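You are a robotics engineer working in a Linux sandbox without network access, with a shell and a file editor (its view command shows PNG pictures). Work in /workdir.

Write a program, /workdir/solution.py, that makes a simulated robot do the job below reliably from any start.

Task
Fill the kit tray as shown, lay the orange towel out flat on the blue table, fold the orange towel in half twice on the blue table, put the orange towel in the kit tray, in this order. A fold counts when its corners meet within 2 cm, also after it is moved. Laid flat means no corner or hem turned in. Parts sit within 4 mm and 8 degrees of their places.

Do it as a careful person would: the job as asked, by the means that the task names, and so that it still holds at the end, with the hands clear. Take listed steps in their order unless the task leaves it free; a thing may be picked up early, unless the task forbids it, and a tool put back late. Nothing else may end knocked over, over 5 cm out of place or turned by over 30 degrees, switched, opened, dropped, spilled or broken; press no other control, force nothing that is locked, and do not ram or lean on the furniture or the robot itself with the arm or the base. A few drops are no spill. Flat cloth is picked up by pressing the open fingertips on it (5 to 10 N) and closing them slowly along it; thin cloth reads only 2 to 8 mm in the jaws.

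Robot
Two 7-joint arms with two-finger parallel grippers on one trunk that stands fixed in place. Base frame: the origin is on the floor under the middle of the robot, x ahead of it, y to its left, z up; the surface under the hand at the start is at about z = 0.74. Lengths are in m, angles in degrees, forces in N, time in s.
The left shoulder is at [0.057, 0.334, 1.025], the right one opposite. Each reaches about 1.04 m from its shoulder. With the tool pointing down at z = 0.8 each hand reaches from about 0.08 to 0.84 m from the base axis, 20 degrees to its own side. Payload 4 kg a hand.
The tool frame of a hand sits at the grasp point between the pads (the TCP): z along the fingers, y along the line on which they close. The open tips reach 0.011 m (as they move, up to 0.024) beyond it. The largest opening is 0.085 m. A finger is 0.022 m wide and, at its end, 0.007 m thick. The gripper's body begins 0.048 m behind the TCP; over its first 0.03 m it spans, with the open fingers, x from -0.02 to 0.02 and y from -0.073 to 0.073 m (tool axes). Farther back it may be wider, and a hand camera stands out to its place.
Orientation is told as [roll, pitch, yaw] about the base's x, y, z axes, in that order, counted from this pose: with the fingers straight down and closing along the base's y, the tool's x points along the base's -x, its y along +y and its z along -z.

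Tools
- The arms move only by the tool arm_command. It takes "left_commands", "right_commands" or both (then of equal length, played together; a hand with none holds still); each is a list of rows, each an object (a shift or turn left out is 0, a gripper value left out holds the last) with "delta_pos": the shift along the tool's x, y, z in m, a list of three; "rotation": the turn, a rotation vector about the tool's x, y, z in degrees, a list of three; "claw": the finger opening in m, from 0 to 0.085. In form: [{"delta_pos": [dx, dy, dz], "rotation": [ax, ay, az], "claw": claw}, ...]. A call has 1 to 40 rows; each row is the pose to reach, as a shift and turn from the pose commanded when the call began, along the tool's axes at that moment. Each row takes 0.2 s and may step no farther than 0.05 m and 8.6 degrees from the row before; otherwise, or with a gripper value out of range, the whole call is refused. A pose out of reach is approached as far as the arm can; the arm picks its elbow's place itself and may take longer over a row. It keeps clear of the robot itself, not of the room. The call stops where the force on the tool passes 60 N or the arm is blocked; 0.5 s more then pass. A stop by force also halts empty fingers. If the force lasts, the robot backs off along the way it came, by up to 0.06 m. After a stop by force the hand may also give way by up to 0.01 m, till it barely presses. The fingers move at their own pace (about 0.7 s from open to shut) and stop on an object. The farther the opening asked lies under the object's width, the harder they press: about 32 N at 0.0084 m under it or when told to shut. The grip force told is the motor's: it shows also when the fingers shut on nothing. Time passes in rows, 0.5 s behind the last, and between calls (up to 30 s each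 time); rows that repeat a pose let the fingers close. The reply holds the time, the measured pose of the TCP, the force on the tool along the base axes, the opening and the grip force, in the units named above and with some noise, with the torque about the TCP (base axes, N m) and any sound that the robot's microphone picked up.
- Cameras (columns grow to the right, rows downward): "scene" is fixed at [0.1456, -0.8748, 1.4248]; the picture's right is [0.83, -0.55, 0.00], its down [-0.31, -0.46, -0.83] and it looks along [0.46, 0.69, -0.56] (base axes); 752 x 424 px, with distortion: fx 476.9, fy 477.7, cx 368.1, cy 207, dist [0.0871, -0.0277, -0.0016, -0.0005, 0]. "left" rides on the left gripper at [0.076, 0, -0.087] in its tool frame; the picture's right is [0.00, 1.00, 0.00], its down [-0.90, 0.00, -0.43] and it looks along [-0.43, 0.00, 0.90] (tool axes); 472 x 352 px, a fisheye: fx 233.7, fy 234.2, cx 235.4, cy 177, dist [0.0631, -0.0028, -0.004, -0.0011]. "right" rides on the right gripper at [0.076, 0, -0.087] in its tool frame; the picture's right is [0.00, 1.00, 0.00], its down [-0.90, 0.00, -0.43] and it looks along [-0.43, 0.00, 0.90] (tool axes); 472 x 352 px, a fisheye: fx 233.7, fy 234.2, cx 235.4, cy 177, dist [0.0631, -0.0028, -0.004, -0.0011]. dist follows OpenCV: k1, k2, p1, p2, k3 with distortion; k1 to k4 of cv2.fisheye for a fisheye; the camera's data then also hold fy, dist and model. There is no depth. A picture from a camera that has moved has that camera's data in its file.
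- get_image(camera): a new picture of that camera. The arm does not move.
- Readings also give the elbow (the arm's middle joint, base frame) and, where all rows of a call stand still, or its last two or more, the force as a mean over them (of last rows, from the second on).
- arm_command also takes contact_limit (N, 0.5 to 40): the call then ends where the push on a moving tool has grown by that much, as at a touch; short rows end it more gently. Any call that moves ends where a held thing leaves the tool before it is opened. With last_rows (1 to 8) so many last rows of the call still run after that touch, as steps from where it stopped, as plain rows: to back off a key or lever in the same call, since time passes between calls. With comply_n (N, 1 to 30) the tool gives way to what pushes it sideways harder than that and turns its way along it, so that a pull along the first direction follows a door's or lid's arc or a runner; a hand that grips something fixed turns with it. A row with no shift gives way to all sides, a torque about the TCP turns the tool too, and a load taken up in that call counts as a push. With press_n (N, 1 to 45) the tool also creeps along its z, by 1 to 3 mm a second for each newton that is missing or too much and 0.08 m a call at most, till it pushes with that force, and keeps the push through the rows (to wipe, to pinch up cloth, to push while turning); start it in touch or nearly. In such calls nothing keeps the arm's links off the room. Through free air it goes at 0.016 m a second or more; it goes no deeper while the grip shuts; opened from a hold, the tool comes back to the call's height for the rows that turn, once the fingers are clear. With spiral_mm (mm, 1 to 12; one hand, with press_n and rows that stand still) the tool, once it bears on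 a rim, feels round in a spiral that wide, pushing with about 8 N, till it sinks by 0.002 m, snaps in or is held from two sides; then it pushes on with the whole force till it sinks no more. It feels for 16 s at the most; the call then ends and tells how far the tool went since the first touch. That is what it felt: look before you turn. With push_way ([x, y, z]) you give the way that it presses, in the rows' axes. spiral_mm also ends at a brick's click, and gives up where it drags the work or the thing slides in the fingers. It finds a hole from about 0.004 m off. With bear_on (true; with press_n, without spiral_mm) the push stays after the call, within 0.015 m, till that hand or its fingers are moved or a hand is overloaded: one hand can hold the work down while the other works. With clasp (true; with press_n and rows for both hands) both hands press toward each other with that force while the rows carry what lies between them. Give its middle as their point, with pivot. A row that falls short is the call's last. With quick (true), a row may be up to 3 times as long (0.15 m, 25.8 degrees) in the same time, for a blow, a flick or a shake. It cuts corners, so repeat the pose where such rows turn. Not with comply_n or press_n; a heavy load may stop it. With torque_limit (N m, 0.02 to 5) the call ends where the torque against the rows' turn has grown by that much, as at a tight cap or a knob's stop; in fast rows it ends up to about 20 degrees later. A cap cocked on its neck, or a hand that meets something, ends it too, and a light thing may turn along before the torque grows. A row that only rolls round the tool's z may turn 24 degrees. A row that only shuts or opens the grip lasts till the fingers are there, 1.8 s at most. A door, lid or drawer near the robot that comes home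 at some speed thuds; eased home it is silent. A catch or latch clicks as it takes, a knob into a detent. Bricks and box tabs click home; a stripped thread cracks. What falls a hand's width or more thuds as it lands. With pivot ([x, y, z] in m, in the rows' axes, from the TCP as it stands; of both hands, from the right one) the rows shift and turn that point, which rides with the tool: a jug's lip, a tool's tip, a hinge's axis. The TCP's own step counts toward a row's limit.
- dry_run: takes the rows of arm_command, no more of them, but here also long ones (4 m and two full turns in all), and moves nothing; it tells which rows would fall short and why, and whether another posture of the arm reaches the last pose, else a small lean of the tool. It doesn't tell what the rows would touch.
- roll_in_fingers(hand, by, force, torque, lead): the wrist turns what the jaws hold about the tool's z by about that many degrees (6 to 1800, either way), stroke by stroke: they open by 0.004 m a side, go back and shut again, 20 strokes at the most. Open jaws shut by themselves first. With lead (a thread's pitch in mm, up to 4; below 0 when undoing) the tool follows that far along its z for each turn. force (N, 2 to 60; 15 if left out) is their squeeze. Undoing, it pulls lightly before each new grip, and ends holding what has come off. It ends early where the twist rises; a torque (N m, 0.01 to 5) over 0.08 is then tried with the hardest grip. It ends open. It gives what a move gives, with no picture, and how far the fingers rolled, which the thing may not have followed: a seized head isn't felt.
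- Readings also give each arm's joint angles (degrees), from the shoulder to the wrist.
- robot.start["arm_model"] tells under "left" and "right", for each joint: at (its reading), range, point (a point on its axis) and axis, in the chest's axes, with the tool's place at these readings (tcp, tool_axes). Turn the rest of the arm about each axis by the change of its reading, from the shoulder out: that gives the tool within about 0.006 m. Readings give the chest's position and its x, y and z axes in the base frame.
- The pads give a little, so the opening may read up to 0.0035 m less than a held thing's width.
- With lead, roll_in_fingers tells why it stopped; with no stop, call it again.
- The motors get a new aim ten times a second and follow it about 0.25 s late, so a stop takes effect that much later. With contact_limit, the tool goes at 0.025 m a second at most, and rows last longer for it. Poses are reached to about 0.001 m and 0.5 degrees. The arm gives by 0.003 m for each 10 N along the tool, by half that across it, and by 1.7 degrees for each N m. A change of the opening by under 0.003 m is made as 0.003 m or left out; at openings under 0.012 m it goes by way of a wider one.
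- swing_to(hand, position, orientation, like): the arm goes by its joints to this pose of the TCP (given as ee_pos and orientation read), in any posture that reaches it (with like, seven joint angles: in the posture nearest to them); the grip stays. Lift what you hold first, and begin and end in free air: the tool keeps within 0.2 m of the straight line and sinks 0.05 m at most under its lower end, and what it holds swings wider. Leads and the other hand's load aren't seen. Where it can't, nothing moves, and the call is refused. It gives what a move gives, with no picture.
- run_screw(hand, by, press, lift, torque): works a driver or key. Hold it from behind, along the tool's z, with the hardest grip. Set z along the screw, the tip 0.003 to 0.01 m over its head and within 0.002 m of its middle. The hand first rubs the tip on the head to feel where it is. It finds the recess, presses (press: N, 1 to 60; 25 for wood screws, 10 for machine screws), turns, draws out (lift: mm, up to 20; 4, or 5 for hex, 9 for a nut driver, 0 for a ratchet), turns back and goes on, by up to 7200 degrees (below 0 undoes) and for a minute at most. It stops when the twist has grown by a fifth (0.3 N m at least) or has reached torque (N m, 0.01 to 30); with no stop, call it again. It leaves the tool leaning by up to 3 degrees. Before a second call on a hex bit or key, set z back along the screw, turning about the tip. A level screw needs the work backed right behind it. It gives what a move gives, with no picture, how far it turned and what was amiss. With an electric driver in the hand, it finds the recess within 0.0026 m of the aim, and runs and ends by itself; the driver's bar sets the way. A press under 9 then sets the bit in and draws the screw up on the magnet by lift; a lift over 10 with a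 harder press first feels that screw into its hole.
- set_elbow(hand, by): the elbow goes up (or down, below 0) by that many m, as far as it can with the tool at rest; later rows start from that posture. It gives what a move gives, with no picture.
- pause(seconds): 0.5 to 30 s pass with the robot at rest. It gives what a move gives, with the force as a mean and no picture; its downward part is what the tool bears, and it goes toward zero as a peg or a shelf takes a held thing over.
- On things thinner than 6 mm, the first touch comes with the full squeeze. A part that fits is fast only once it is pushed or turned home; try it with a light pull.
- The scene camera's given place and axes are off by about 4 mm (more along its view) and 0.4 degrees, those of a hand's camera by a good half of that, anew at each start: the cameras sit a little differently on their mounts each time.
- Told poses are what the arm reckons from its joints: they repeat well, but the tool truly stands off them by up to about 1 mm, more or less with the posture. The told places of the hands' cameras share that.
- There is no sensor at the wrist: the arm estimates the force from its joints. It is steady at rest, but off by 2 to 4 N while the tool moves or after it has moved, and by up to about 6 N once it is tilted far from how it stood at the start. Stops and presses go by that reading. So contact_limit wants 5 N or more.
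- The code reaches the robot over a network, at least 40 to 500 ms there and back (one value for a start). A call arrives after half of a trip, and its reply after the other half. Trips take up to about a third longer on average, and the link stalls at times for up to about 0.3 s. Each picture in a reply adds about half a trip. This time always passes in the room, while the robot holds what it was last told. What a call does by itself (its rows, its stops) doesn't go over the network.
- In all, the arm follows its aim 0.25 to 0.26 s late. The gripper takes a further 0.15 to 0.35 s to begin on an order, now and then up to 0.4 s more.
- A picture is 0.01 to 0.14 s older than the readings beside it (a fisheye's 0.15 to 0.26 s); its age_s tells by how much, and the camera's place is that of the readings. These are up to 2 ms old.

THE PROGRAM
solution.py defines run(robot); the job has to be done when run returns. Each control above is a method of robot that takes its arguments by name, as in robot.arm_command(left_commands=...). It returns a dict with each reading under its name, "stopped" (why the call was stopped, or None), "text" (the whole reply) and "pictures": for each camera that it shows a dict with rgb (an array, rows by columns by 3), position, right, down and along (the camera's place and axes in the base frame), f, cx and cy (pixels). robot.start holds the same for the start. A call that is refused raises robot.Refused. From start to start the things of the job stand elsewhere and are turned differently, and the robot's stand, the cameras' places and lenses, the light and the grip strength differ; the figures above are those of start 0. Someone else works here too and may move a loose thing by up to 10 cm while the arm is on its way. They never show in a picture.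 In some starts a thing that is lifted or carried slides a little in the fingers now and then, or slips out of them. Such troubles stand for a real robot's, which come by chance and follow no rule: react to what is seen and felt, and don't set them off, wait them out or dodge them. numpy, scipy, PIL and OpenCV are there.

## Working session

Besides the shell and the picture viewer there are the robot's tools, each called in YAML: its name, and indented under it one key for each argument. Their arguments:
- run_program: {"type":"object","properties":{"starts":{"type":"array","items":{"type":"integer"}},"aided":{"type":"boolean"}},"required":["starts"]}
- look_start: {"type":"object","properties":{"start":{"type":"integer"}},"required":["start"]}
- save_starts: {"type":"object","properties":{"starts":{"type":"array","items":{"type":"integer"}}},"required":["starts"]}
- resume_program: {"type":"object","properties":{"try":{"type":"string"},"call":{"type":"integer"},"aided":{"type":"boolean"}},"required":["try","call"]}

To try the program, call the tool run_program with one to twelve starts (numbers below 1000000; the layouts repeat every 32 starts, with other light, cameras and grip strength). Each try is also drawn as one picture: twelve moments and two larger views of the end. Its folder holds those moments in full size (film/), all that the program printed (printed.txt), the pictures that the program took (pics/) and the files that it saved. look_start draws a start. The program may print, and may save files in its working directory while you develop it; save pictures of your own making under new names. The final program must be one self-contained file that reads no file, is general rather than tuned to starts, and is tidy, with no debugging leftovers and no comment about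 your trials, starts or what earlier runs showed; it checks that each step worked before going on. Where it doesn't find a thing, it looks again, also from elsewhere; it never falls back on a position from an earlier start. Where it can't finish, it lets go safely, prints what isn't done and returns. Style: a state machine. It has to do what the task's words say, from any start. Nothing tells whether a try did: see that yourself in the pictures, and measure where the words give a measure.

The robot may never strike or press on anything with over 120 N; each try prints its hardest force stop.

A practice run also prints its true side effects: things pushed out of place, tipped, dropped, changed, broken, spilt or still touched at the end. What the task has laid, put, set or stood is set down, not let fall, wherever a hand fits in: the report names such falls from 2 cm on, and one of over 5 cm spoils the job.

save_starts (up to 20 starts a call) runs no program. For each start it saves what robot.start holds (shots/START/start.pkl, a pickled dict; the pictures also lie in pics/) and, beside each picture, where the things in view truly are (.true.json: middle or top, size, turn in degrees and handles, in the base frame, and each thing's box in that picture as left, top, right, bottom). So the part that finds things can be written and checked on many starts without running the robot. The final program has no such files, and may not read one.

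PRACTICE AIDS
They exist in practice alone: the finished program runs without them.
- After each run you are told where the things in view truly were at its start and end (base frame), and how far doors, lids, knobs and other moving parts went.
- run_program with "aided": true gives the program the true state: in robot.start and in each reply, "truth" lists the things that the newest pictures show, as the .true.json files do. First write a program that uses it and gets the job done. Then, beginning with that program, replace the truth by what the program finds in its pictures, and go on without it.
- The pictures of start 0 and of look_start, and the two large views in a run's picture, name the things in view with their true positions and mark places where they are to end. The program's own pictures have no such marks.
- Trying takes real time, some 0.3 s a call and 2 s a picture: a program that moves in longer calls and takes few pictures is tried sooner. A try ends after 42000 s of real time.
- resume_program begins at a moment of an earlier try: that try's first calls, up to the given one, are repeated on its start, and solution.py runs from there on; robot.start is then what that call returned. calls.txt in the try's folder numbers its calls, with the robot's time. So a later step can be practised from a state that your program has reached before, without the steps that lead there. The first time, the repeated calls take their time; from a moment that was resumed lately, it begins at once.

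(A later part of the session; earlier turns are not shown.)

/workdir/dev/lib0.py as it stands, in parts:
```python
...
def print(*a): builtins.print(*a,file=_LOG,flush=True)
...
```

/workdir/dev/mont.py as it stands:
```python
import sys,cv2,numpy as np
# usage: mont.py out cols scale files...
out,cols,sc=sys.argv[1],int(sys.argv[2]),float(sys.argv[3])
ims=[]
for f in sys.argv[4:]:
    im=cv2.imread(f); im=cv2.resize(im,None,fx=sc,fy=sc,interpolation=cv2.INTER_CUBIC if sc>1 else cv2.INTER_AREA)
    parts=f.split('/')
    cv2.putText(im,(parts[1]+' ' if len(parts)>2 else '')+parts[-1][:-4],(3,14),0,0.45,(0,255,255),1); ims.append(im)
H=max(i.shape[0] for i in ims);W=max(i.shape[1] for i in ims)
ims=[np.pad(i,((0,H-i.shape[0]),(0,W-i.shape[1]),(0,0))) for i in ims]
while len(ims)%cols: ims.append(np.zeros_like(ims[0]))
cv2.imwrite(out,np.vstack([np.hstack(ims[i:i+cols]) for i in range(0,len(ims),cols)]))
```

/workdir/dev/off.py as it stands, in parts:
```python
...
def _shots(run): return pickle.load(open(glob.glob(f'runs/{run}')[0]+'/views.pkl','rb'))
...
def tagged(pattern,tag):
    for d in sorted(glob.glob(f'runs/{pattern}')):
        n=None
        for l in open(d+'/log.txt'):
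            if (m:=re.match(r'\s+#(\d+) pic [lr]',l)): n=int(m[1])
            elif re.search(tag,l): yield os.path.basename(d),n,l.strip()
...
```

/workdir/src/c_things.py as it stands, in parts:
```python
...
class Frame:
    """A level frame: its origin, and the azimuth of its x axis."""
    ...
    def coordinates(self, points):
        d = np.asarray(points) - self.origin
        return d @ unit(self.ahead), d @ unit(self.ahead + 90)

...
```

View /workdir/view/a.png

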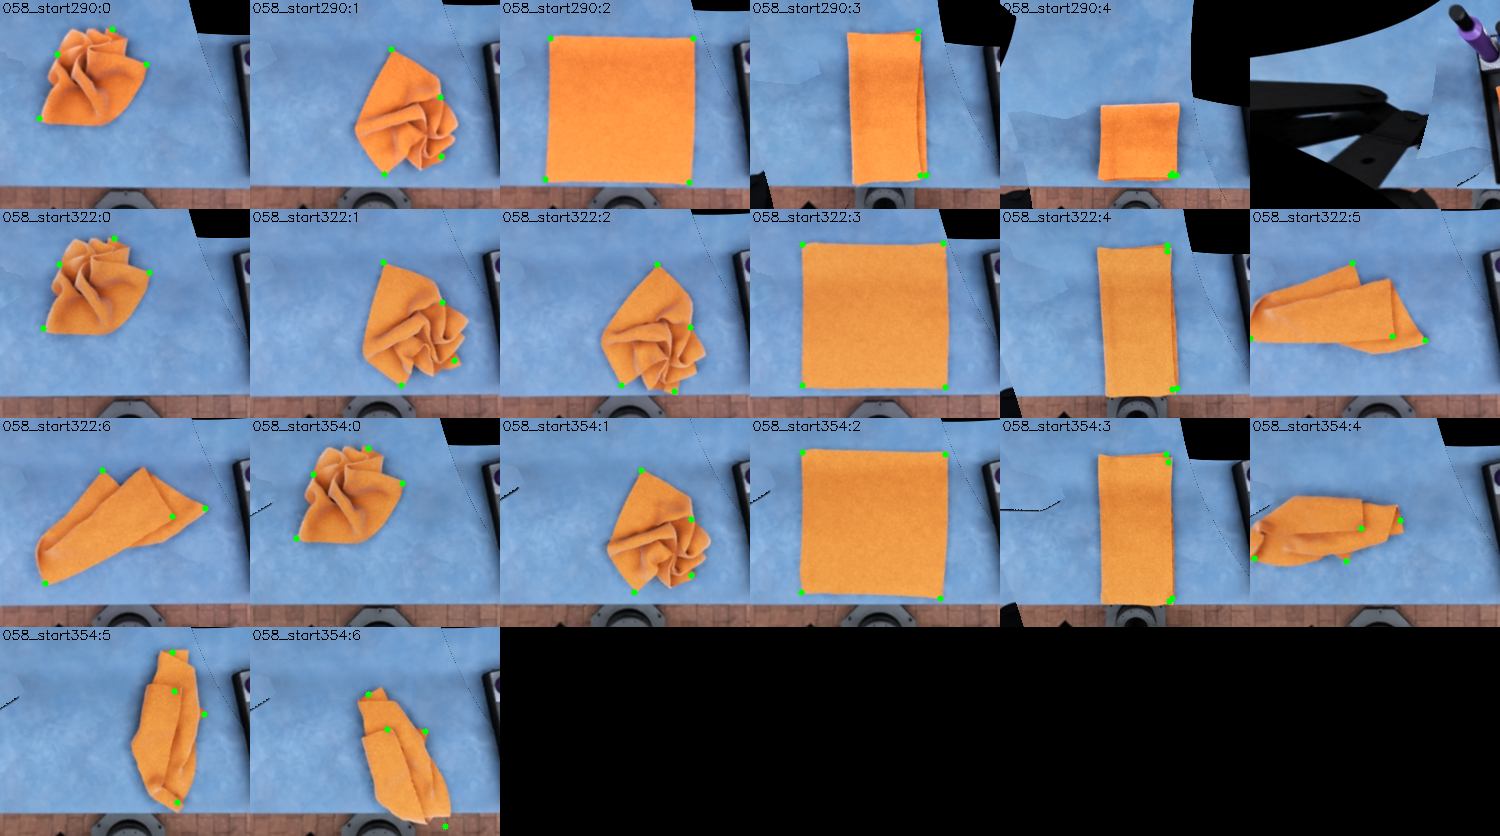

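```bash
cd /workdir && cat src/d_plan.py
```

```text
# ---------------------------------------------------------------- planning the parts' moves

class Terrain:
    """The heights of all that stands on the table."""
    CELL, CORNER, SHAPE = 0.002, np.array([-0.2, -1.0]), (450, 1000)
    CROWDING = ((0.0, np.inf), (0.002, 4.0), (0.004, 2.2), (0.008, 1.2), (0.014, 0.5))  # gap, cost

    def __init__(self, table, tray, parts, heaps, failed_poses):
        self.table, self.failed_poses = table, failed_poses
        x, y = np.indices(self.SHAPE) * self.CELL + self.CORNER[:, None, None]
        behind, beside = x - Table.FREE_DEPTH, y - table.coordinates(tray.origin)[1]
        card = np.clip(2.5 * behind, 0, 0.27) * (beside < 0.29)
        carton = 0.125 * (behind > 0.06) * (beside < 0.64)
        covered = cv2.fillPoly(np.zeros(self.SHAPE, np.uint8), [self._cells(heap)[:, ::-1] for heap in heaps], 1)
        depth = cv2.distanceTransform(covered, cv2.DIST_L2, 3) * self.CELL
        heap = covered * np.minimum(0.02 + 0.8 * depth, 0.08)
        heights = np.maximum(tray.surface_z(table.point(x, y)), TABLE_Z + np.max([card, carton, heap], axis=0))
        for part in parts:
            for solid in (part.place(part.kind.body), part.place(part.kind.cap)):
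                tiers = np.zeros(self.SHAPE)
                for level in np.unique(solid[:, 2].round(3)):
                    convex_fill(tiers, self._cells(solid[solid[:, 2] > level - 0.001])[:, ::-1], level)
                heights = np.maximum(heights, tiers)
        self._swollen = {0: np.float32(heights)}

    def _cells(self, points):
        cells = (np.stack(self.table.coordinates(points), -1) - self.CORNER) / self.CELL
        return np.clip(np.round(cells), 0, np.subtract(self.SHAPE, 1)).astype(np.int32)

    def height(self, points, margin):
        """The greatest height within the margin around each point."""
        reach = round(margin / self.CELL)
        if reach not in self._swollen:
            disc = cv2.getStructuringElement(cv2.MORPH_ELLIPSE, (2 * reach + 1,) * 2)
            self._swollen[reach] = cv2.dilate(self._swollen[0], disc)
        cells = self._cells(points)
        return self._swollen[reach][cells[..., 0], cells[..., 1]]

    def overlap(self, points, margin):
        """How far the points would have to rise to be clear."""
        return (self.height(points, margin) - points[:, 2]).max()

    def awkwardness(self, hand, pose, opening):
        """The cost of lowering the hand into this pose; infinite where it can't be done."""
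        if not (in_reach(hand, pose) and in_reach(hand, pose.shifted(0.1 * UP))):
            return np.inf
        points = pose.p + hand_points(opening) @ pose.axes.T
        crowding = next((cost for margin, cost in self.CROWDING if self.overlap(points, margin) > -0.002), 0.0)
        failures = sum(flat_distance(pose.p, failed.p) < 0.03 and abs(pose.axes - failed.axes).max() < 0.15
                       for failed in self.failed_poses)
        return crowding + 1.5 * failures + (pose.tilt / 35) ** 2 + (wrist_turn(hand, pose) / 110) ** 2

    def free_spots(self, radius):
        spots = self.table.point(*np.mgrid[0.07:0.34:0.025, -0.9:0.9:0.025]).reshape(-1, 3)
        return spots[self.table.carries(spots, 0.06) & (self.height(spots, radius) < TABLE_Z + 0.002)]


@dataclass(frozen=True)
class Grasp:
    """A way to hold a part: the hand's pose with the part where it now is."""
    hand: str
    pose: Pose
    part: Part
    play: float = 0.022  # how much wider than the part the fingers open
    cost: float = 0.0

    @property
    def span(self):
        across_width = abs(self.part.axes[:, 0] @ self.pose.axes[:, 1]) > 0.7
        return self.part.kind.width if across_width else self.part.kind.length

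    @property
    def opening(self):
        return self.span + self.play

    def is_held_at(self, width):
        return abs(width - self.span + self.part.kind.give) < 0.004

    def carried_to(self, pose):
        """Where the part is once the hand has gone to that pose."""
        turn = pose.axes @ self.pose.axes.T
        return Part(self.part.kind, pose.p + turn @ (self.part.middle - self.pose.p), turn @ self.part.axes)

    def pitch(self):
        """How far the part leans toward the camera; as much more tilt stands it up."""
        axis = self.part.axes[:, 2]
        return np.degrees(np.arctan2(axis @ unit(self.pose.head), axis[2]))

    def setting_on(self, spot, head, tilt):
        """The pose that rests the part on the spot."""
        pose = Pose(self.pose.p, head, tilt)
        part = self.carried_to(pose)
        return pose.shifted(spot - at_height(part.middle, part.points[:, 2].min()))


@dataclass(frozen=True)
class Transfer:
    grasp: Grasp
    place: Pose
    cost: float
    into_pocket: bool = False


POCKET_PLAY = 0.004  # how far the fingers must at least open among the seated parts
NUDGE_OPENING = 0.008
LEAST_TILT, MOST_TILT = -36, 66


def grasps_of(part, terrain):
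    kind = part.kind
    if abs(part.lean - 90) < 75:
        heads, tilts = azimuth(part.axes[:, 2]) + np.array([0, 180]), (-35, -25, 0, 15, 30, 45, 55, 62)
        levels = kind.grip_height, kind.height / 2, 0.014
    else:
        heads = azimuth(part.axes[:, 0]) + np.arange(0, 360, 15 if kind.is_round else 90)
        tilts = (0, 10, 20, 30, 40, 50, 60) if part.lean < 90 else (-35, -28, 0, 25, 55, 62)
        levels = [kind.grip_height if part.lean < 90 else kind.height - kind.grip_height]
    bites = [bite for bite in (0.015, 0.009, 0.003) if bite + kind.height - kind.grip_height > 0.010]

    def ways(hand, head, tilt, level, bite):
        for play in (0.022, 0.009):
            pose = Pose.of_tips(part.place(UP * level), wrap(head), tilt, width=kind.width)
            grasp = Grasp(hand, pose.shifted(bite * pose.axes[:, 2]), part, play)
            cost = terrain.awkwardness(hand, grasp.pose, grasp.opening)
            if cost < np.inf and not part.contains_any(grasp.pose.p + hand_points(grasp.opening) @ pose.axes.T):
                yield replace(grasp, cost=cost + 100 * (0.015 - bite) + 150 * (0.022 - play))

    found = [cheapest(ways(*way)) for way in itertools.product(HANDS, heads, tilts, levels, bites)]
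    return sorted(filter(None, found), key=lambda grasp: grasp.cost)


def cheapest(options):
    return min((o for o in options if o and o.cost < np.inf), key=lambda o: o.cost, default=None)


def unlike(grasps):
    """The cheapest of the grasps that hold the part the same way."""
    kept = {}
    for grasp in grasps:
        depth = round(np.linalg.norm(grasp.pose.p - grasp.part.place(np.zeros(3))), 3)
        kept.setdefault((grasp.hand, grasp.span, depth, round(grasp.pose.tilt + grasp.pitch())), grasp)
    return list(kept.values())


def plan_insertion(grasps, tray, terrain):
    def options(grasp):
        kind, tilt = grasp.part.kind, grasp.pose.tilt + grasp.pitch()
        squared = 0 if grasp.span == kind.width else 90
        for turn in range(0, 360, 15 if kind.is_round else 180) if LEAST_TILT < tilt < MOST_TILT else ():
            place = grasp.setting_on(tray.pocket(kind), wrap(tray.ahead + squared + turn), tilt)
            cost = terrain.awkwardness(grasp.hand, place, grasp.span + POCKET_PLAY)
            yield Transfer(grasp, place, grasp.cost + cost, into_pocket=True)

    return cheapest(option for grasp in unlike(grasps) for option in options(grasp))


def plan_set_down(grasp, tilt, spots, terrain, turns=range(-120, 121, 30)):
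    """The best way to rest the part, with the hand at this tilt, on the first spot that allows it."""
    for spot in spots if LEAST_TILT < tilt < MOST_TILT else ():
        places = [grasp.setting_on(spot, azimuth(spot - SHOULDER[grasp.hand]) + turn, tilt) for turn in turns]
        best = cheapest(Transfer(grasp, place, grasp.cost + terrain.awkwardness(grasp.hand, place, grasp.opening))
                        for place in places)
        if best:
            return best
    return None


def nearest(spots, point, count):
    return spots[np.argsort(np.linalg.norm(spots - point, axis=1))[:count]]


def plan_handover(grasps, tray, terrain):
    """Moves the part to a spot from where a hand can take it on to its pocket."""
    part = grasps[0].part
    spots = terrain.free_spots(part.kind.length / 2 + 0.035)
    stretch = [np.linalg.norm((spots - SHOULDER[hand])[:, :2], axis=1) for hand in HANDS]
    spots = spots[np.argsort(np.max(stretch, axis=0))[:24:4]]
    options = []
    for grasp, spot in itertools.product(unlike(grasps)[:3], spots):
        for turns in [range(-120, 121, 30)] if part.kind.is_round else [(-30,), (30,), (90,)]:
            first = plan_set_down(grasp, grasp.pose.tilt + grasp.pitch(), [spot], terrain, turns)
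            second = first and plan_insertion(grasps_of(grasp.carried_to(first.place), terrain), tray, terrain)
            if second:
                options.append(replace(first, cost=first.cost + second.cost))
        if len(options) >= 3:
            break
    return cheapest(options)


def plan_righting(grasps, terrain):
    """Stands a fallen part up, or else lays it so that this can be done next."""
    part = grasps[0].part
    spots = terrain.free_spots(0.06)
    handy = nearest(spots, terrain.table.point(0.12, 0.0), 12)
    choices = np.vstack([nearest(spots, part.middle, 6), handy])
    if part.lean > 135:
        return cheapest(plan_set_down(grasp, grasp.pose.tilt + by, choices, terrain)
                        for grasp in unlike(grasps) for by in (90, -90))
    standing = cheapest(plan_set_down(grasp, grasp.pose.tilt + grasp.pitch(), choices, terrain) for grasp in grasps)
    return standing or cheapest(
        plan_set_down(grasp, grasp.pose.tilt + grasp.pitch() - 90 * np.sign(grasp.pitch()), handy, terrain,
                      (-30, 0, 30) if grasp.pitch() < 0 else (-120, 120)) for grasp in grasps)


def plan_transfer(part, tray, terrain):
    """The next move on the part's way into its pocket, or None."""
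    grasps = grasps_of(part, terrain)
    if not grasps:
        return None
    if part.lean > 15:
        return plan_righting(grasps, terrain)
    direct = plan_insertion(grasps, tray, terrain)
    if direct and direct.cost < 3:
        return direct
    handover = plan_handover(grasps, tray, terrain)
    return cheapest([direct, handover and replace(handover, cost=handover.cost + 1)])


def plan_nudge(part, terrain):
    """Rolls or slides a hemmed-in part toward open ground, under the fingertips."""
    rolls = part.kind.is_round and abs(part.lean - 90) < 30
    ways = azimuth(part.axes[:, 2]) + np.array([90, -90]) if rolls else np.arange(0, 360, 45)
    crest = at_height(part.middle, part.points[:, 2].max())
    handy = terrain.table.point(0.15, 0.0)
    options = []
    leads = -0.006, -0.002, 0.002  # of the fingertips over the part's crest
    for way, hand, turn, tilt, lead in itertools.product(ways, HANDS, (0, 90, 180, 270), (0, 15, 30), leads):
        if terrain.overlap(part.points + 0.012 * unit(way), 0.0) > 0.006:
            continue
        hemmed = np.mean(terrain.height(part.points + 0.02 * unit(way), 0.02) > part.points[:, 2].min() + 0.008)
        start = Pose.of_tips(crest + lead * unit(way), wrap(way + turn), tilt, width=NUDGE_OPENING)
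        end = start.shifted((0.012 - 2 * lead) * unit(way))
        cost = sum(terrain.awkwardness(hand, pose, NUDGE_OPENING) for pose in (start, end))
        cost += 40 * hemmed + 100 * flat_distance(part.middle + 0.01 * unit(way), handy) + 400 * lead
        options.append(Transfer(Grasp(hand, start, part), end, cost))
    return cheapest(options)


def lowest_route(start, goal, hand, tilt, radius, terrain):
    """A way over the table that goes round things rather than over them."""
    table = terrain.table
    spots = table.point(*np.mgrid[0:0.47:0.01, -0.9:0.9:0.01])
    stretch = np.linalg.norm((spots - SHOULDER[hand])[..., :2], axis=-1)
    ends = [flat_distance(end, SHOULDER[hand]) for end in (start, goal)]
    closest, farthest = min(0.3 + WRIST_BEHIND_TCP * np.sin(np.radians(tilt)), *ends), max(0.68, *ends)
    toll = (1 + 150 * (terrain.height(spots, radius) - TABLE_Z) + 3 * ~table.carries(spots, 0.06)
            + 10 * ~table.carries(spots, 0.025) + 100 * ((stretch < closest) | (stretch > farthest))).ravel()
    spots = spots.reshape(-1, 3)
    a, b = cKDTree(spots).query_pairs(0.023, output_type="ndarray").T
    roads = csr_matrix(((toll[a] + toll[b]) * np.linalg.norm(spots[a] - spots[b], axis=1), (a, b)), (len(spots),) * 2)
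    first, last = (np.linalg.norm((spots - end)[:, :2], axis=1).argmin() for end in (start, goal))
    _, onward = dijkstra(roads, directed=False, indices=last, return_predecessors=True)
    route = [first]
    while route[-1] != last:
        route.append(onward[route[-1]])
    return np.vstack([at_height(start, TABLE_Z), spots[route[1:-1]], at_height(goal, TABLE_Z)])


def carry_path(grasp, start, end, terrain, clearance=0.011):
    """Poses that take the part from above one pose to above the other, close over what is below it."""
    hand, kind = grasp.hand, grasp.part.kind
    route = lowest_route(start.p, end.p, hand, max(start.tilt, end.tilt), kind.length / 2 + 0.02, terrain)
    travelled = np.r_[0, np.cumsum(np.linalg.norm(np.diff(route, axis=0), axis=1) + 1e-6)]
    turns = wrist_turn(hand, start), wrist_turn(hand, end)
    count = int(max(travelled[-1] / 0.018, np.hypot(turns[1] - turns[0], end.tilt - start.tilt) / 5)) + 2
    poses, heights = [], []
    for share in np.linspace(0, 1, count):
        p = np.array([np.interp(share * travelled[-1], travelled, column) for column in route.T])
        bearing, turn = azimuth(p - SHOULDER[hand]), np.interp(share, (0, 1), turns)
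        tilt = np.interp(share, (0, 1), (start.tilt, end.tilt))
        eased = [Pose(at_height(p, start.p[2] + 0.05), bearing + less, tilt) for less in np.linspace(turn, 0, 21)]
        pose = next((pose for pose in eased if in_reach(hand, pose)), None) or within_reach(hand, eased[0])
        load = np.vstack([pose.p + hand_points(grasp.span) @ pose.axes.T, grasp.carried_to(pose).points])
        poses.append(pose)
        rise = terrain.overlap(load, 0.008)
        hurdle = load[:, 2].min() + rise - TABLE_Z
        heights.append(pose.p[2] + rise + clearance + min(2 * hurdle, 0.0075 if grasp.part.lean < 15 else 0.024))
    heights = ndimage.maximum_filter1d(heights, 3)
    return [replace(pose, p=at_height(pose.p, z)) for pose, z in zip(poses, heights)]
```

```bash
cd /workdir && grep -n -B12 -A16 -m1 "STATE nudge" runs/058_start386/log.txt | cut -c1-200; ls runs/058_start386/pics | grep png | tail -3;  ls runs/058_start290/pics | grep png | tail -5; rm -f view/a.png; python3 dev/mont.py view/a.png 3 1.0 $(ls runs/058_start386/pics/*.png | tail -2) $(ls runs/058_start290/pics/*.png | tail -5 | sed -n '1p;2p;4p;5p')
```

```text
310-   #199 pic left
311-TRAY share 0.77 [-3.3  3.1] 0.1
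312-PART appli survey [-0.3  1.5  0. ] lean 90/90 yaw -7
313-STATE choose_move
314-   #200 449.1 r [0.3669, -0.7762, 1.0417] [0.1, 15.3, 125.1] F [-0.2, 0.5, -1.4] w 0.0852 0.0 q [-41, 22, 22, 83, -11, 61, 9]  
315-   #201 452.6 l [0.4999, 0.7374, 0.905] [0.0, 35.2, 166.7] F [1.8, -3.5, 0.0] w 0.0852 0.0 q [-76, 44, -29, 86, -20, 42, 83]  
316-   #202 453.5 l [0.5, 0.7372, 0.9053] [-0.1, 35.2, 166.8] F [1.8, -3.5, 0.0] w 0.0848 0.1 q [-76, 44, -29, 86, -20, 42, 83]  
317-   #203 pic left
318-   #204 458.0 l [0.6142, 0.5479, 0.9058] [0.1, 35.0, -103.5] F [-4.0, 1.4, 1.1] w 0.0848 0.1 q [31, 57, 71, 90, -32, 45, -41]  
319-   #205 458.9 l [0.6141, 0.5479, 0.9058] [0.1, 35.0, -103.5] F [-4.0, 1.3, 1.2] w 0.0848 0.1 q [31, 57, 71, 90, -32, 45, -40]  
320-   #206 pic left
321-PART appli close [0.1 0.9 0. ] lean 90/90 yaw -4
322:STATE nudge_part
323-   #207 463.7 l [0.6518, 0.7005, 0.8028] [0.1, 14.7, -134.8] F [-0.9, 0.8, -0.8] w 0.0072 0.1 q [-13, 61, 41, 65, -41, 53, 9]  
324-   #208 465.7 l [0.6524, 0.7004, 0.7929] [0.1, 14.7, -134.8] F [-1.8, -0.7, 3.3] w 0.0072 0.1 q [-13, 61, 40, 65, -41, 52, 9] {'contact_limit': 7} ["stopped in row 6 (left hand): the force on the 
325-   #209 469.4 l [0.6358, 0.6858, 0.792] [0.1, 15.1, -134.8] F [-0.4, 2.1, 6.9] w 0.0072 0.1 q [-11, 59, 40, 72, -41, 48, 11] {'press_n': 6} 
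326-STATE choose_move
327-   #210 473.4 l [0.4992, 0.7364, 0.9013] [0.3, 34.8, 166.5] F [1.3, -0.5, 0.6] w 0.0852 0.1 q [-54, 40, 8, 87, -50, 54, 105]  
328-   #211 474.3 l [0.4993, 0.7362, 0.9011] [0.3, 34.8, 166.5] F [1.4, -0.6, 0.6] w 0.0852 0.1 q [-54, 40, 8, 87, -50, 54, 105]  
329-   #212 pic left
330-   #213 478.8 l [0.6162, 0.5483, 0.9055] [-0.1, 35.2, -103.1] F [-3.3, 0.5, 0.0] w 0.0852 0.0 q [34, 66, 85, 89, -49, 54, -30]  
331-   #214 479.7 l [0.6162, 0.5482, 0.9055] [-0.1, 35.1, -103.1] F [-3.4, 0.5, 0.1] w 0.0852 0.1 q [34, 66, 84, 89, -49, 54, -30]  
332-   #215 pic left
333-PART appli close [-0.5  1.2  0. ] lean 90/90 yaw -4
334-STATE nudge_part
335-   #216 484.6 l [0.6256, 0.6845, 0.8033] [0.2, 14.9, -135.1] F [-1.0, -0.9, 0.7] w 0.0072 0.1 q [-4, 63, 57, 74, -58, 56, 22]  
336-   #217 486.8 l [0.6253, 0.6837, 0.7926] [0.1, 14.8, -135.1] F [-1.2, -0.8, 2.8] w 0.0072 0.1 q [-5, 63, 56, 75, -59, 55, 22] {'contact_limit': 7} ["stopped in row 8 (left hand): the force on the 
337-   #218 490.2 l [0.6419, 0.6696, 0.7916] [0.0, 15.1, -135.1] F [-2.7, 1.9, 5.5] w 0.0076 1.1 q [-3, 64, 56, 73, -58, 55, 18] {'press_n': 6} 
338-STATE choose_move
502_left.png
508_left.png
512_left.png
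352_left.png
355_left.png
359_left.png
371_left.png
374_left.png
```

View /workdir/view/a.png

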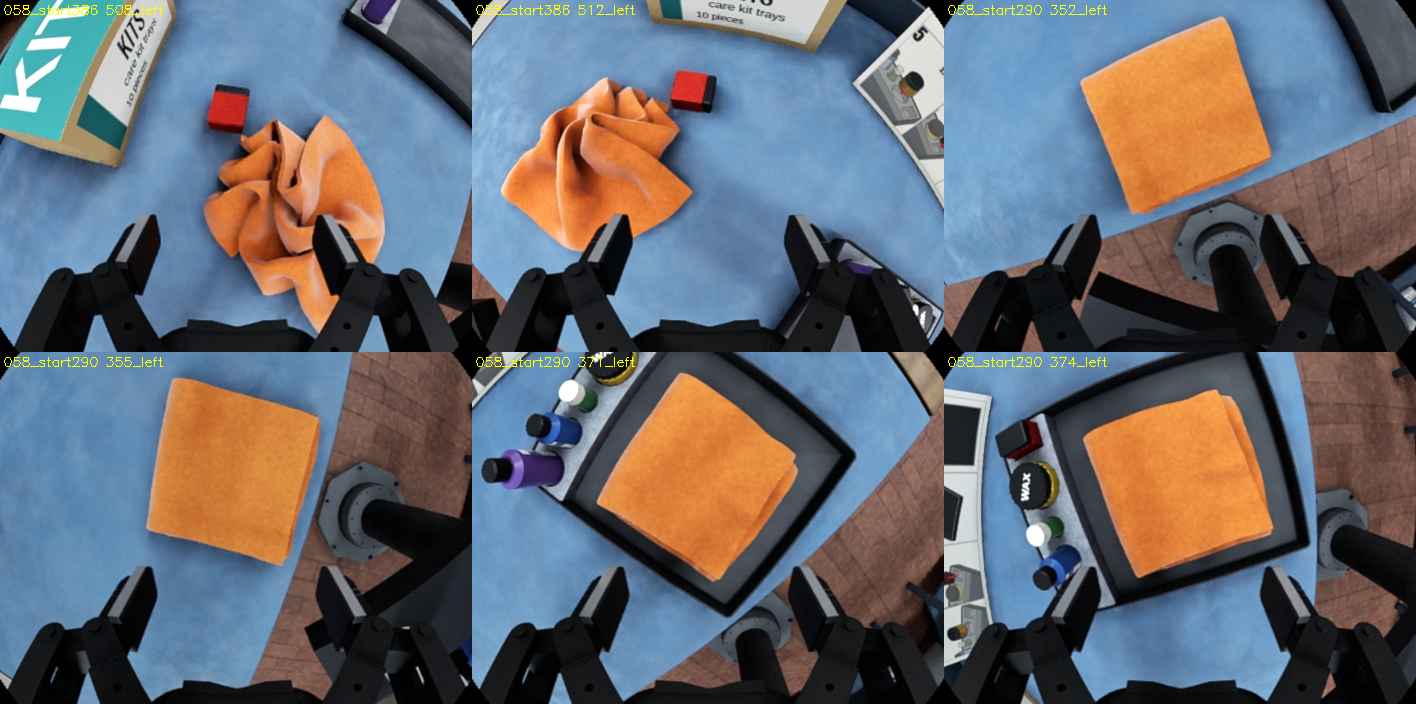

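```bash
cd /workdir && cat > /tmp/t.py <<'E'
exec(open('dev/off.py').read())
run='058_start386'
tb=Frame(np.array([.368,.368,0]),45)
for _,n,l in list(tagged(run,'PART appli close'))[:12]:
    T=_shots(run)[n]['truth']['applicator block']; print(n,np.round(tb.coordinates(T['centre']),3),T['yaw'],T['tilt'])
E
python3 /tmp/t.py; grep -A3 "STATE nudge" runs/058_start386/log.txt | grep -v "^--" | grep "{" | cut -c1-110 | head -14; grep -h -B2 -A1 "SETBACK a move" runs/058_start386/log.txt | cut -c1-200; sed -n 140,368p src/c_things.py
```

```text
180 [0.191 0.365] 176.0 0
206 [0.436 0.034] 154.0 90
215 [0.411 0.035] 154.0 90
224 [0.41  0.013] 154.0 90
233 [0.41  0.034] 154.0 90
242 [0.411 0.012] 154.0 90
251 [0.41  0.034] 154.0 90
260 [0.41  0.023] 154.0 90
269 [0.411 0.005] 155.0 90
278 [0.41  0.027] 154.0 90
287 [0.411 0.008] 154.0 90
296 [0.409 0.03 ] 154.0 90
   #208 465.7 l [0.6524, 0.7004, 0.7929] [0.1, 14.7, -134.8] F [-1.8, -0.7, 3.3] w 0.0072 0.1 q [-13, 61, 40, 
   #209 469.4 l [0.6358, 0.6858, 0.792] [0.1, 15.1, -134.8] F [-0.4, 2.1, 6.9] w 0.0072 0.1 q [-11, 59, 40, 72
   #217 486.8 l [0.6253, 0.6837, 0.7926] [0.1, 14.8, -135.1] F [-1.2, -0.8, 2.8] w 0.0072 0.1 q [-5, 63, 56, 7
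   #218 490.2 l [0.6419, 0.6696, 0.7916] [0.0, 15.1, -135.1] F [-2.7, 1.9, 5.5] w 0.0076 1.1 q [-3, 64, 56, 73
   #226 507.5 l [0.649, 0.6596, 0.793] [0.1, 14.9, -135.1] F [-2.1, -0.9, 2.8] w 0.0076 0.0 q [1, 69, 67, 72, 
   #227 511.2 l [0.6347, 0.6756, 0.7914] [0.5, 15.1, -135.1] F [0.0, -3.3, 6.1] w 0.0079 0.0 q [-1, 68, 66, 74
   #235 528.4 l [0.6262, 0.6829, 0.7928] [0.3, 15.0, -134.9] F [-2.0, -0.3, 2.9] w 0.0079 0.0 q [0, 70, 71, 75
   #236 531.8 l [0.6423, 0.6679, 0.7915] [0.1, 15.3, -134.8] F [-3.4, 1.7, 6.1] w 0.0084 1.1 q [1, 71, 71, 73,
   #244 549.0 l [0.6507, 0.66, 0.7938] [-0.3, 15.0, -135.0] F [-2.0, 0.7, 1.4] w 0.0076 0.1 q [1, 69, 68, 72, 
   #245 552.7 l [0.6346, 0.6759, 0.7919] [0.0, 15.1, -135.1] F [0.1, -2.3, 5.9] w 0.0072 0.0 q [0, 69, 67, 74,
   #253 569.7 l [0.6248, 0.6822, 0.7934] [0.1, 14.7, -134.9] F [-2.2, -0.1, 1.8] w 0.0089 0.1 q [0, 70, 72, 75
   #254 573.1 l [0.6424, 0.6659, 0.7916] [0.1, 15.1, -135.0] F [-0.9, 0.8, 6.2] w 0.0089 0.3 q [2, 71, 72, 74,
   #262 590.4 l [0.6327, 0.6756, 0.7937] [0.2, 14.9, -134.8] F [-2.3, -0.6, 0.3] w 0.0084 0.0 q [0, 68, 68, 74
   #263 594.3 l [0.6515, 0.6585, 0.7918] [0.3, 15.2, -134.7] F [0.7, 0.9, 6.4] w 0.0076 0.2 q [1, 69, 68, 72, 
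CARRY 60 [0.011 0.011 0.011 0.011 0.011 0.061 0.105 0.105 0.105 0.069 0.011 0.011 0.011 0.011 0.051 0.05  0.069 0.038 0.023 0.051]
   #187 418.3 l [0.6292, 0.697, 0.8954] [0.0, 40.0, 151.7] F [1.5, -1.0, 0.2] w 0.0319 0.1 q [-38, 53, 24, 68, -64, 71, 109]  ['heard: thud', 'stopped in row 29 (left hand): the held thing left the to
SETBACK a move ended early (stopped in row 29 (left hand): the held thing left the tool; the commanded pose is now the measured one)
STATE recover
        pixels = view.project(seen.point(x + edge * toward_x, y + edge * toward_y, Tray.INSERT_Z))
        sightings.append((view, pixels, clear))

    scale = np.array([0.002] * 3 + [0.2] * 3 + [0.02, 0.02, 5])

    def misfit(unknowns):
        mount_error, nudge = np.split(unknowns * scale, [6])
        misses = [3 * unknowns]
        for view, pixels, clear in sightings:
            a, b = tray.nudged(*nudge).coordinates(view.remounted(mount_error).on_plane(pixels, Tray.INSERT_Z))
            misses.append(1000 * ((a - x) * toward_x + (b - y) * toward_y)[clear])
        return np.concatenate(misses)

    fit = least_squares(misfit, np.zeros(9))
    if fit.fun.std() > 0.9 or abs(fit.x[:6]).max() > 4:
        raise Setback("the pictures of the tray do not agree")
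    return (fit.x * scale)[:6]


def find_tray(table, views):
    """Searches the table for the insert's pattern of light and dark."""
    cell = 0.003
    x, y = np.mgrid[0.1:0.55:cell, table.right_end - 0.05:table.left_end:cell]
    grid = table.point(x, y, Tray.INSERT_Z)
    edge_x, edge_y, toward_x, toward_y = insert_edges()
    found = []
    for view in views:
        picture = view.sample(np.minimum(view.rgb[..., 0], view.rgb[..., 2]), grid)
        matches = []
        for turn in range(-24, 25, 3):
            stencil = np.zeros((71, 101), np.float32)
            for sign in (1, -1):
                spots = Frame(np.zeros(3), turn).point(edge_x + 0.004 * sign * toward_x,
                                                       edge_y + 0.004 * sign * toward_y)
                np.add.at(stencil, tuple(np.round(spots[:, :2] / cell + [35, 50]).astype(int).T), sign)
            match = cv2.filter2D(picture, -1, stencil)
            matches.append((match.max(), turn, grid.reshape(-1, 3)[match.argmax()]))
        _, turn, middle = max(matches, key=lambda m: m[0])
        found.append(fit_tray(Tray(middle, table.ahead + turn), view))
    tray, share = max(found, key=lambda f: f[1])
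    return tray if share > 0.4 else None


# ---------------------------------------------------------------- the kit's parts

def rings(*profile):
    """Points of a solid of revolution, from (radius, height) pairs."""
    return np.array([r * unit(a) + z * UP for r, z in profile for a in range(0, 360, 15)])


@dataclass(frozen=True, eq=False)
class Kind:
    """A part of the kit; its own z runs from the foot to the cap."""
    name: str
    width: float
    length: float
    height: float
    grip_height: float
    pocket_y: float
    body_colour: int
    body: np.ndarray
    cap_colour: int
    cap: np.ndarray
    labelled: bool = False
    give: float = 0.0015  # how much less than its width it reads in the jaws

    @property
    def is_round(self):
        return self.width == self.length


# In the order of the card's steps.
KIT = [
    Kind("gloss bottle", 0.038, 0.038, 0.117, 0.069, 0.0974,
         PURPLE, rings((0.018, 0), (0.019, 0.002), (0.019, 0.045), (0.019, 0.088), (0.0103, 0.098)),
         DARK, rings((0.0103, 0.098), (0.0103, 0.117)), labelled=True),
    Kind("rain repellent bottle", 0.032, 0.032, 0.086, 0.046, 0.0494,
         BLUE, rings((0.015, 0), (0.016, 0.002), (0.016, 0.03), (0.016, 0.061), (0.0098, 0.070)),
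         DARK, rings((0.0098, 0.070), (0.0098, 0.086)), labelled=True),
    Kind("scent vial", 0.022, 0.022, 0.066, 0.046, 0.0086,
         GREEN, rings((0.0105, 0), (0.0105, 0.047)), LIGHT, rings((0.0105, 0.047), (0.0095, 0.066))),
    Kind("wax pot", 0.052, 0.052, 0.048, 0.042, -0.0433,
         YELLOW, rings((0.0255, 0), (0.0255, 0.036)), DARK, rings((0.025, 0.036), (0.025, 0.048))),
    Kind("applicator block", 0.028, 0.042, 0.052, 0.044, -0.0993,
         RED, box_points((-0.014, 0.014), (-0.021, 0.021), (0, 0.042), 0.02),
         DARK, box_points((-0.013, 0.013), (-0.020, 0.020), (0.042, 0.052), 0.02), give=0.005),
]


@dataclass(frozen=True)
class Part:
    kind: Kind
    middle: np.ndarray
    axes: np.ndarray
    is_seated: bool = False

    def place(self, points):
        """From the part's own frame into the base frame."""
        return self.middle + (points - UP * self.kind.height / 2) @ self.axes.T

    @property
    def points(self):
        return self.place(np.vstack([self.kind.body, self.kind.cap]))

    def contains_any(self, points):
        own = (points - self.middle) @ self.axes + UP * self.kind.height / 2
        return any(((own > solid.min(0)) & (own < solid.max(0))).all(1).any()
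                   for solid in (self.kind.body, self.kind.cap))

    @property
    def lean(self):
        return np.degrees(np.arccos(np.clip(self.axes[2, 2], -1, 1)))

    def moved(self, x, y, z=0.0, turn=0.0, tip=0.0):
        """Shifted, turned about the upright, and tipped farther the way that it leans."""
        hinge = unit(azimuth(self.axes[:, 2]) + 90)
        rotation = cv2.Rodrigues(UP * np.radians(turn))[0] @ cv2.Rodrigues(hinge * np.radians(tip))[0]
        return replace(self, middle=self.middle + [x, y, z], axes=rotation @ self.axes)


def seated(kind, tray):
    """The part as it stands in its pocket."""
    axes = Rotation.from_euler("z", tray.ahead + 90, degrees=True).as_matrix()
    return Part(kind, tray.pocket(kind) + UP * kind.height / 2, axes, is_seated=True)


class Match:
    """Tells how well a part in a given pose agrees with the colours in one picture."""
    ZOOM = 3

    def __init__(self, kind, view, tray):
        self.view = view
        body, cap = np.full((2, ORANGE + 1), -0.4, np.float32)
        body[[GREY, LIGHT, BLUISH]] = (0, 0.4, 0.5) if kind.labelled else (-0.5, -0.8, -0.2)
        cap[[DARK, GREY, LIGHT, BLUISH]] = (0.8, 0.5, -0.2, 0.1) if kind.cap_colour == DARK else (-0.4, 0.3, 0.8, 0.1)
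        body[[TABLE, kind.body_colour]], cap[[TABLE, kind.body_colour]] = (-1, 1), -1
        body[[UNSEEN, OTHER]] = cap[[UNSEEN, OTHER]] = 0
        bed = np.zeros_like(view.labels)
        convex_fill(bed, view.project(tray.bed_corners()), 1)
        dark_anyway = bed & np.isin(view.labels, (DARK, GREY))
        layers = [np.minimum(worth[view.labels], 1 - dark_anyway) for worth in (body, cap)]
        layers.append(np.float32(view.labels == kind.body_colour))
        self.body, self.cap, self.own = (cv2.resize(layer, None, fx=self.ZOOM, fy=self.ZOOM) for layer in layers)

    def tally(self, part):
        """Of the pixels that the part covers: their worth, how many tell anything, how many have its colour."""
        floor = [-np.inf, -np.inf, Tray.INSERT_Z if part.is_seated else 0]
        solids = [np.maximum(part.place(solid), floor) for solid in (part.kind.body, part.kind.cap)]
        outlines = [(self.view.project(solid) + 0.5) * self.ZOOM - 0.5 for solid in solids]
        size = self.body.shape[::-1]
        low = np.clip(np.vstack(outlines).min(0) - 1, 0, size).astype(int)
        high = np.clip(np.vstack(outlines).max(0) + 2, 0, size).astype(int)
        if (high <= low).any():
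            return 0.0, 0, 0.0
        canvas = np.zeros((high - low)[::-1], np.uint8)
        cap_in_front = (self.view.position - solids[1][0]) @ part.axes[:, 2] > 0
        for piece in (0, 1) if cap_in_front else (1, 0):
            convex_fill(canvas, outlines[piece] - low, piece + 1)
        window = np.s_[low[1]:high[1], low[0]:high[0]]
        worths = np.r_[self.body[window][canvas == 1], self.cap[window][canvas == 2]]
        return worths.sum(), np.count_nonzero(worths), self.own[window][canvas > 0].sum()

    def score(self, part):
        return self.tally(part)[0]

    def quality(self, part):
        worth, count, _ = self.tally(part)
        return worth / max(count, 200)


def resting_turns(kind):
    """The ways in which the part can rest: on its foot, on a side, on its cap."""
    spins = [0] if kind.is_round else [0, 90]
    turns = [0] if kind.is_round else range(0, 180, 30)
    leans = (0, 180) if kind.height < 2 * kind.width else (0,)
    angles = [(turn, lean, 0) for lean in leans for turn in turns]
    angles += [(turn, 90, spin) for turn in range(0, 360, 30) for spin in spins]
    return Rotation.from_euler("ZYZ", angles, degrees=True).as_matrix()


def refine(part, matches, step=0.004, free=False):
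    """Shifts and turns the part to its best agreement; free lets it also rise and tip."""
    turn = 0 if part.kind.is_round and abs(part.axes[2, 2]) > 0.999 else 8
    best, _ = climb(lambda d: sum(match.score(part.moved(*d)) for match in matches),
                    np.zeros(5), [step, step, step * free, turn, 8 * free], 5)
    return part.moved(*best)


def find_part(kind, views, table, tray):
    """The pose that explains the pictures best, or None."""
    matches = [Match(kind, view, tray) for view in views]
    sightings = []
    for view in views:
        _, _, stats, centroids = cv2.connectedComponentsWithStats(np.uint8(view.labels == kind.body_colour))
        blobs = [(area, pixel) for area, pixel in zip(stats[1:, cv2.CC_STAT_AREA], centroids[1:])
                 if area > 6 and table.carries(view.on_plane(pixel, TABLE_Z + 0.03), -0.03)]
        sightings += [(view, pixel) for _, pixel in sorted(blobs, key=lambda blob: -blob[0])[:3]]
    guesses = {}
    for (number, (view, pixel)), axes in itertools.product(enumerate(sightings), resting_turns(kind)):
        part = Part(kind, np.zeros(3), axes)
        body, bottom = part.place(UP * kind.body[:, 2].max() / 2), part.points[:, 2].min()
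        for level in (TABLE_Z, Tray.FLOOR_Z, Tray.INSERT_Z):
            guess = part.moved(*view.on_plane(pixel, level + body[2] - bottom) - body)
            if level == TABLE_Z or abs(tray.surface_z(guess.middle) - level) < 0.003:
                score = sum(match.score(guess) for match in matches)
                guesses.setdefault((number, round(part.lean), level), []).append((score, guess))
    leaders = sorted((max(group, key=lambda g: g[0]) for group in guesses.values()), key=lambda g: -g[0])
    leaders = [guess for _, guess in leaders]
    fits = [refine(guess, matches) for stance in (0, 90, 180)
            for guess in [guess for guess in leaders if round(guess.lean) == stance][:3]]
    if not fits:
        return None
    if not kind.is_round:
        fits += [refine(part.moved(0, 0, 0, turn), matches) for part in fits for turn in (60, 120)]

    def evidence(part):
        worth, _, own = np.sum([match.tally(part) for match in matches], axis=0)
        return min(worth, 6 * own) * (1.1 if part.lean < 1 else 1) * (1.25 if part.is_seated else 1)

    in_pocket = refine(seated(kind, tray), matches, step=0.002)
    if flat_distance(in_pocket.middle, tray.pocket(kind)) < 0.012:
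        fits.append(in_pocket)
    part = max(fits, key=evidence)
    if part.lean > 1 and len(views) > 1:
        propped = refine(part, matches, free=True)
        if evidence(propped) > 1.1 * evidence(part) and propped.points[:, 2].min() > TABLE_Z - 0.004:
            part = propped
    return part if max(match.quality(part) for match in matches) > 0.2 else None
```

```bash
cd /workdir && for d in runs/0[45]*; do n=$(grep -c "STATE nudge" $d/log.txt 2>/dev/null); s=$(grep -c "SETBACK.*\(left the tool\|slipped\)" $d/log.txt 2>/dev/null); g=$(grep -c "STATE give_up" $d/log.txt 2>/dev/null); l=$(grep -c "close .*lean \(9\|18\|[2-8]\)[0-9]/" $d/log.txt 2>/dev/null); [ "${n:-0}" != 0 -o "${s:-0}" != 0 ] && echo "$(basename $d) slips $s lying $l nudges $n giveup $g"; done; ls -d runs/0[45]* | wc -l; ls /tmp/t4.py dev
```

```text
041_start37 slips 2 lying 3 nudges 0 giveup 0
041_start40 slips 1 lying 2 nudges 0 giveup 0
041_start44 slips 1 lying 0 nudges 0 giveup 0
042_start37 slips 2 lying 7 nudges 0 giveup 0
042_start38 slips 2 lying 12 nudges 1 giveup 0
042_start44 slips 1 lying 0 nudges 0 giveup 0
043_start0 slips 2 lying 1 nudges 0 giveup 0
043_start12 slips 1 lying 0 nudges 0 giveup 0
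043_start13 slips 1 lying 13 nudges 10 giveup 1
043_start37 slips 2 lying 0 nudges 0 giveup 0
043_start38 slips 1 lying 0 nudges 0 giveup 0
043_start45 slips 1 lying 0 nudges 0 giveup 0
043_start46 slips 1 lying 0 nudges 0 giveup 0
043_start47 slips 1 lying 0 nudges 0 giveup 0
043_start52 slips 1 lying 0 nudges 0 giveup 0
050_start60 slips 1 lying 0 nudges 0 giveup 0
050_start61 slips 1 lying 0 nudges 0 giveup 0
051_start67 slips 1 lying 0 nudges 0 giveup 0
051_start71 slips 3 lying 4 nudges 0 giveup 0
051_start76 slips 1 lying 0 nudges 0 giveup 0
052_start85 slips 1 lying 0 nudges 0 giveup 0
052_start88 slips 2 lying 0 nudges 0 giveup 0
054_start105 slips 1 lying 1 nudges 0 giveup 0
054_start107 slips 2 lying 3 nudges 0 giveup 0
055_start127 slips 1 lying 1 nudges 0 giveup 0
055_start128 slips 1 lying 0 nudges 0 giveup 0
057_start194 slips 1 lying 0 nudges 0 giveup 0
057_start226 slips 2 lying 0 nudges 0 giveup 1
057_start258 slips 1 lying 0 nudges 0 giveup 0
058_start290 slips 1 lying 0 nudges 0 giveup 0
058_start354 slips 1 lying 1 nudges 0 giveup 0
058_start386 slips 1 lying 29 nudges 28 giveup 1
146
/tmp/t4.py

dev:
brief.sh
cam.py
close.py
crop.py
data.py
dg.py
e1.py
e10.py
e2.py
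e3.py
e4.py
e5.py
e6.py
e7.py
e8.py
e9.py
ed.py
f1.py
fold.py
last.sh
layouts.py
lib0.py
mont.py
off.py
p1.py
p2.py
pic.py
pinch_var.py
pk.py
pk4.py
scoop_var.py
sn.py
snaps.py
spread.py
stow2_var.py
stow3_var.py
stow4_var.py
stow5_var.py
stow_var.py
stroke_var.py
sv.sh
trial031.py
trial_base.py
trial_cycles.py
trial_packet.py
tv.py
tw.sh
tw2.sh
var.sh
var_head.py
```

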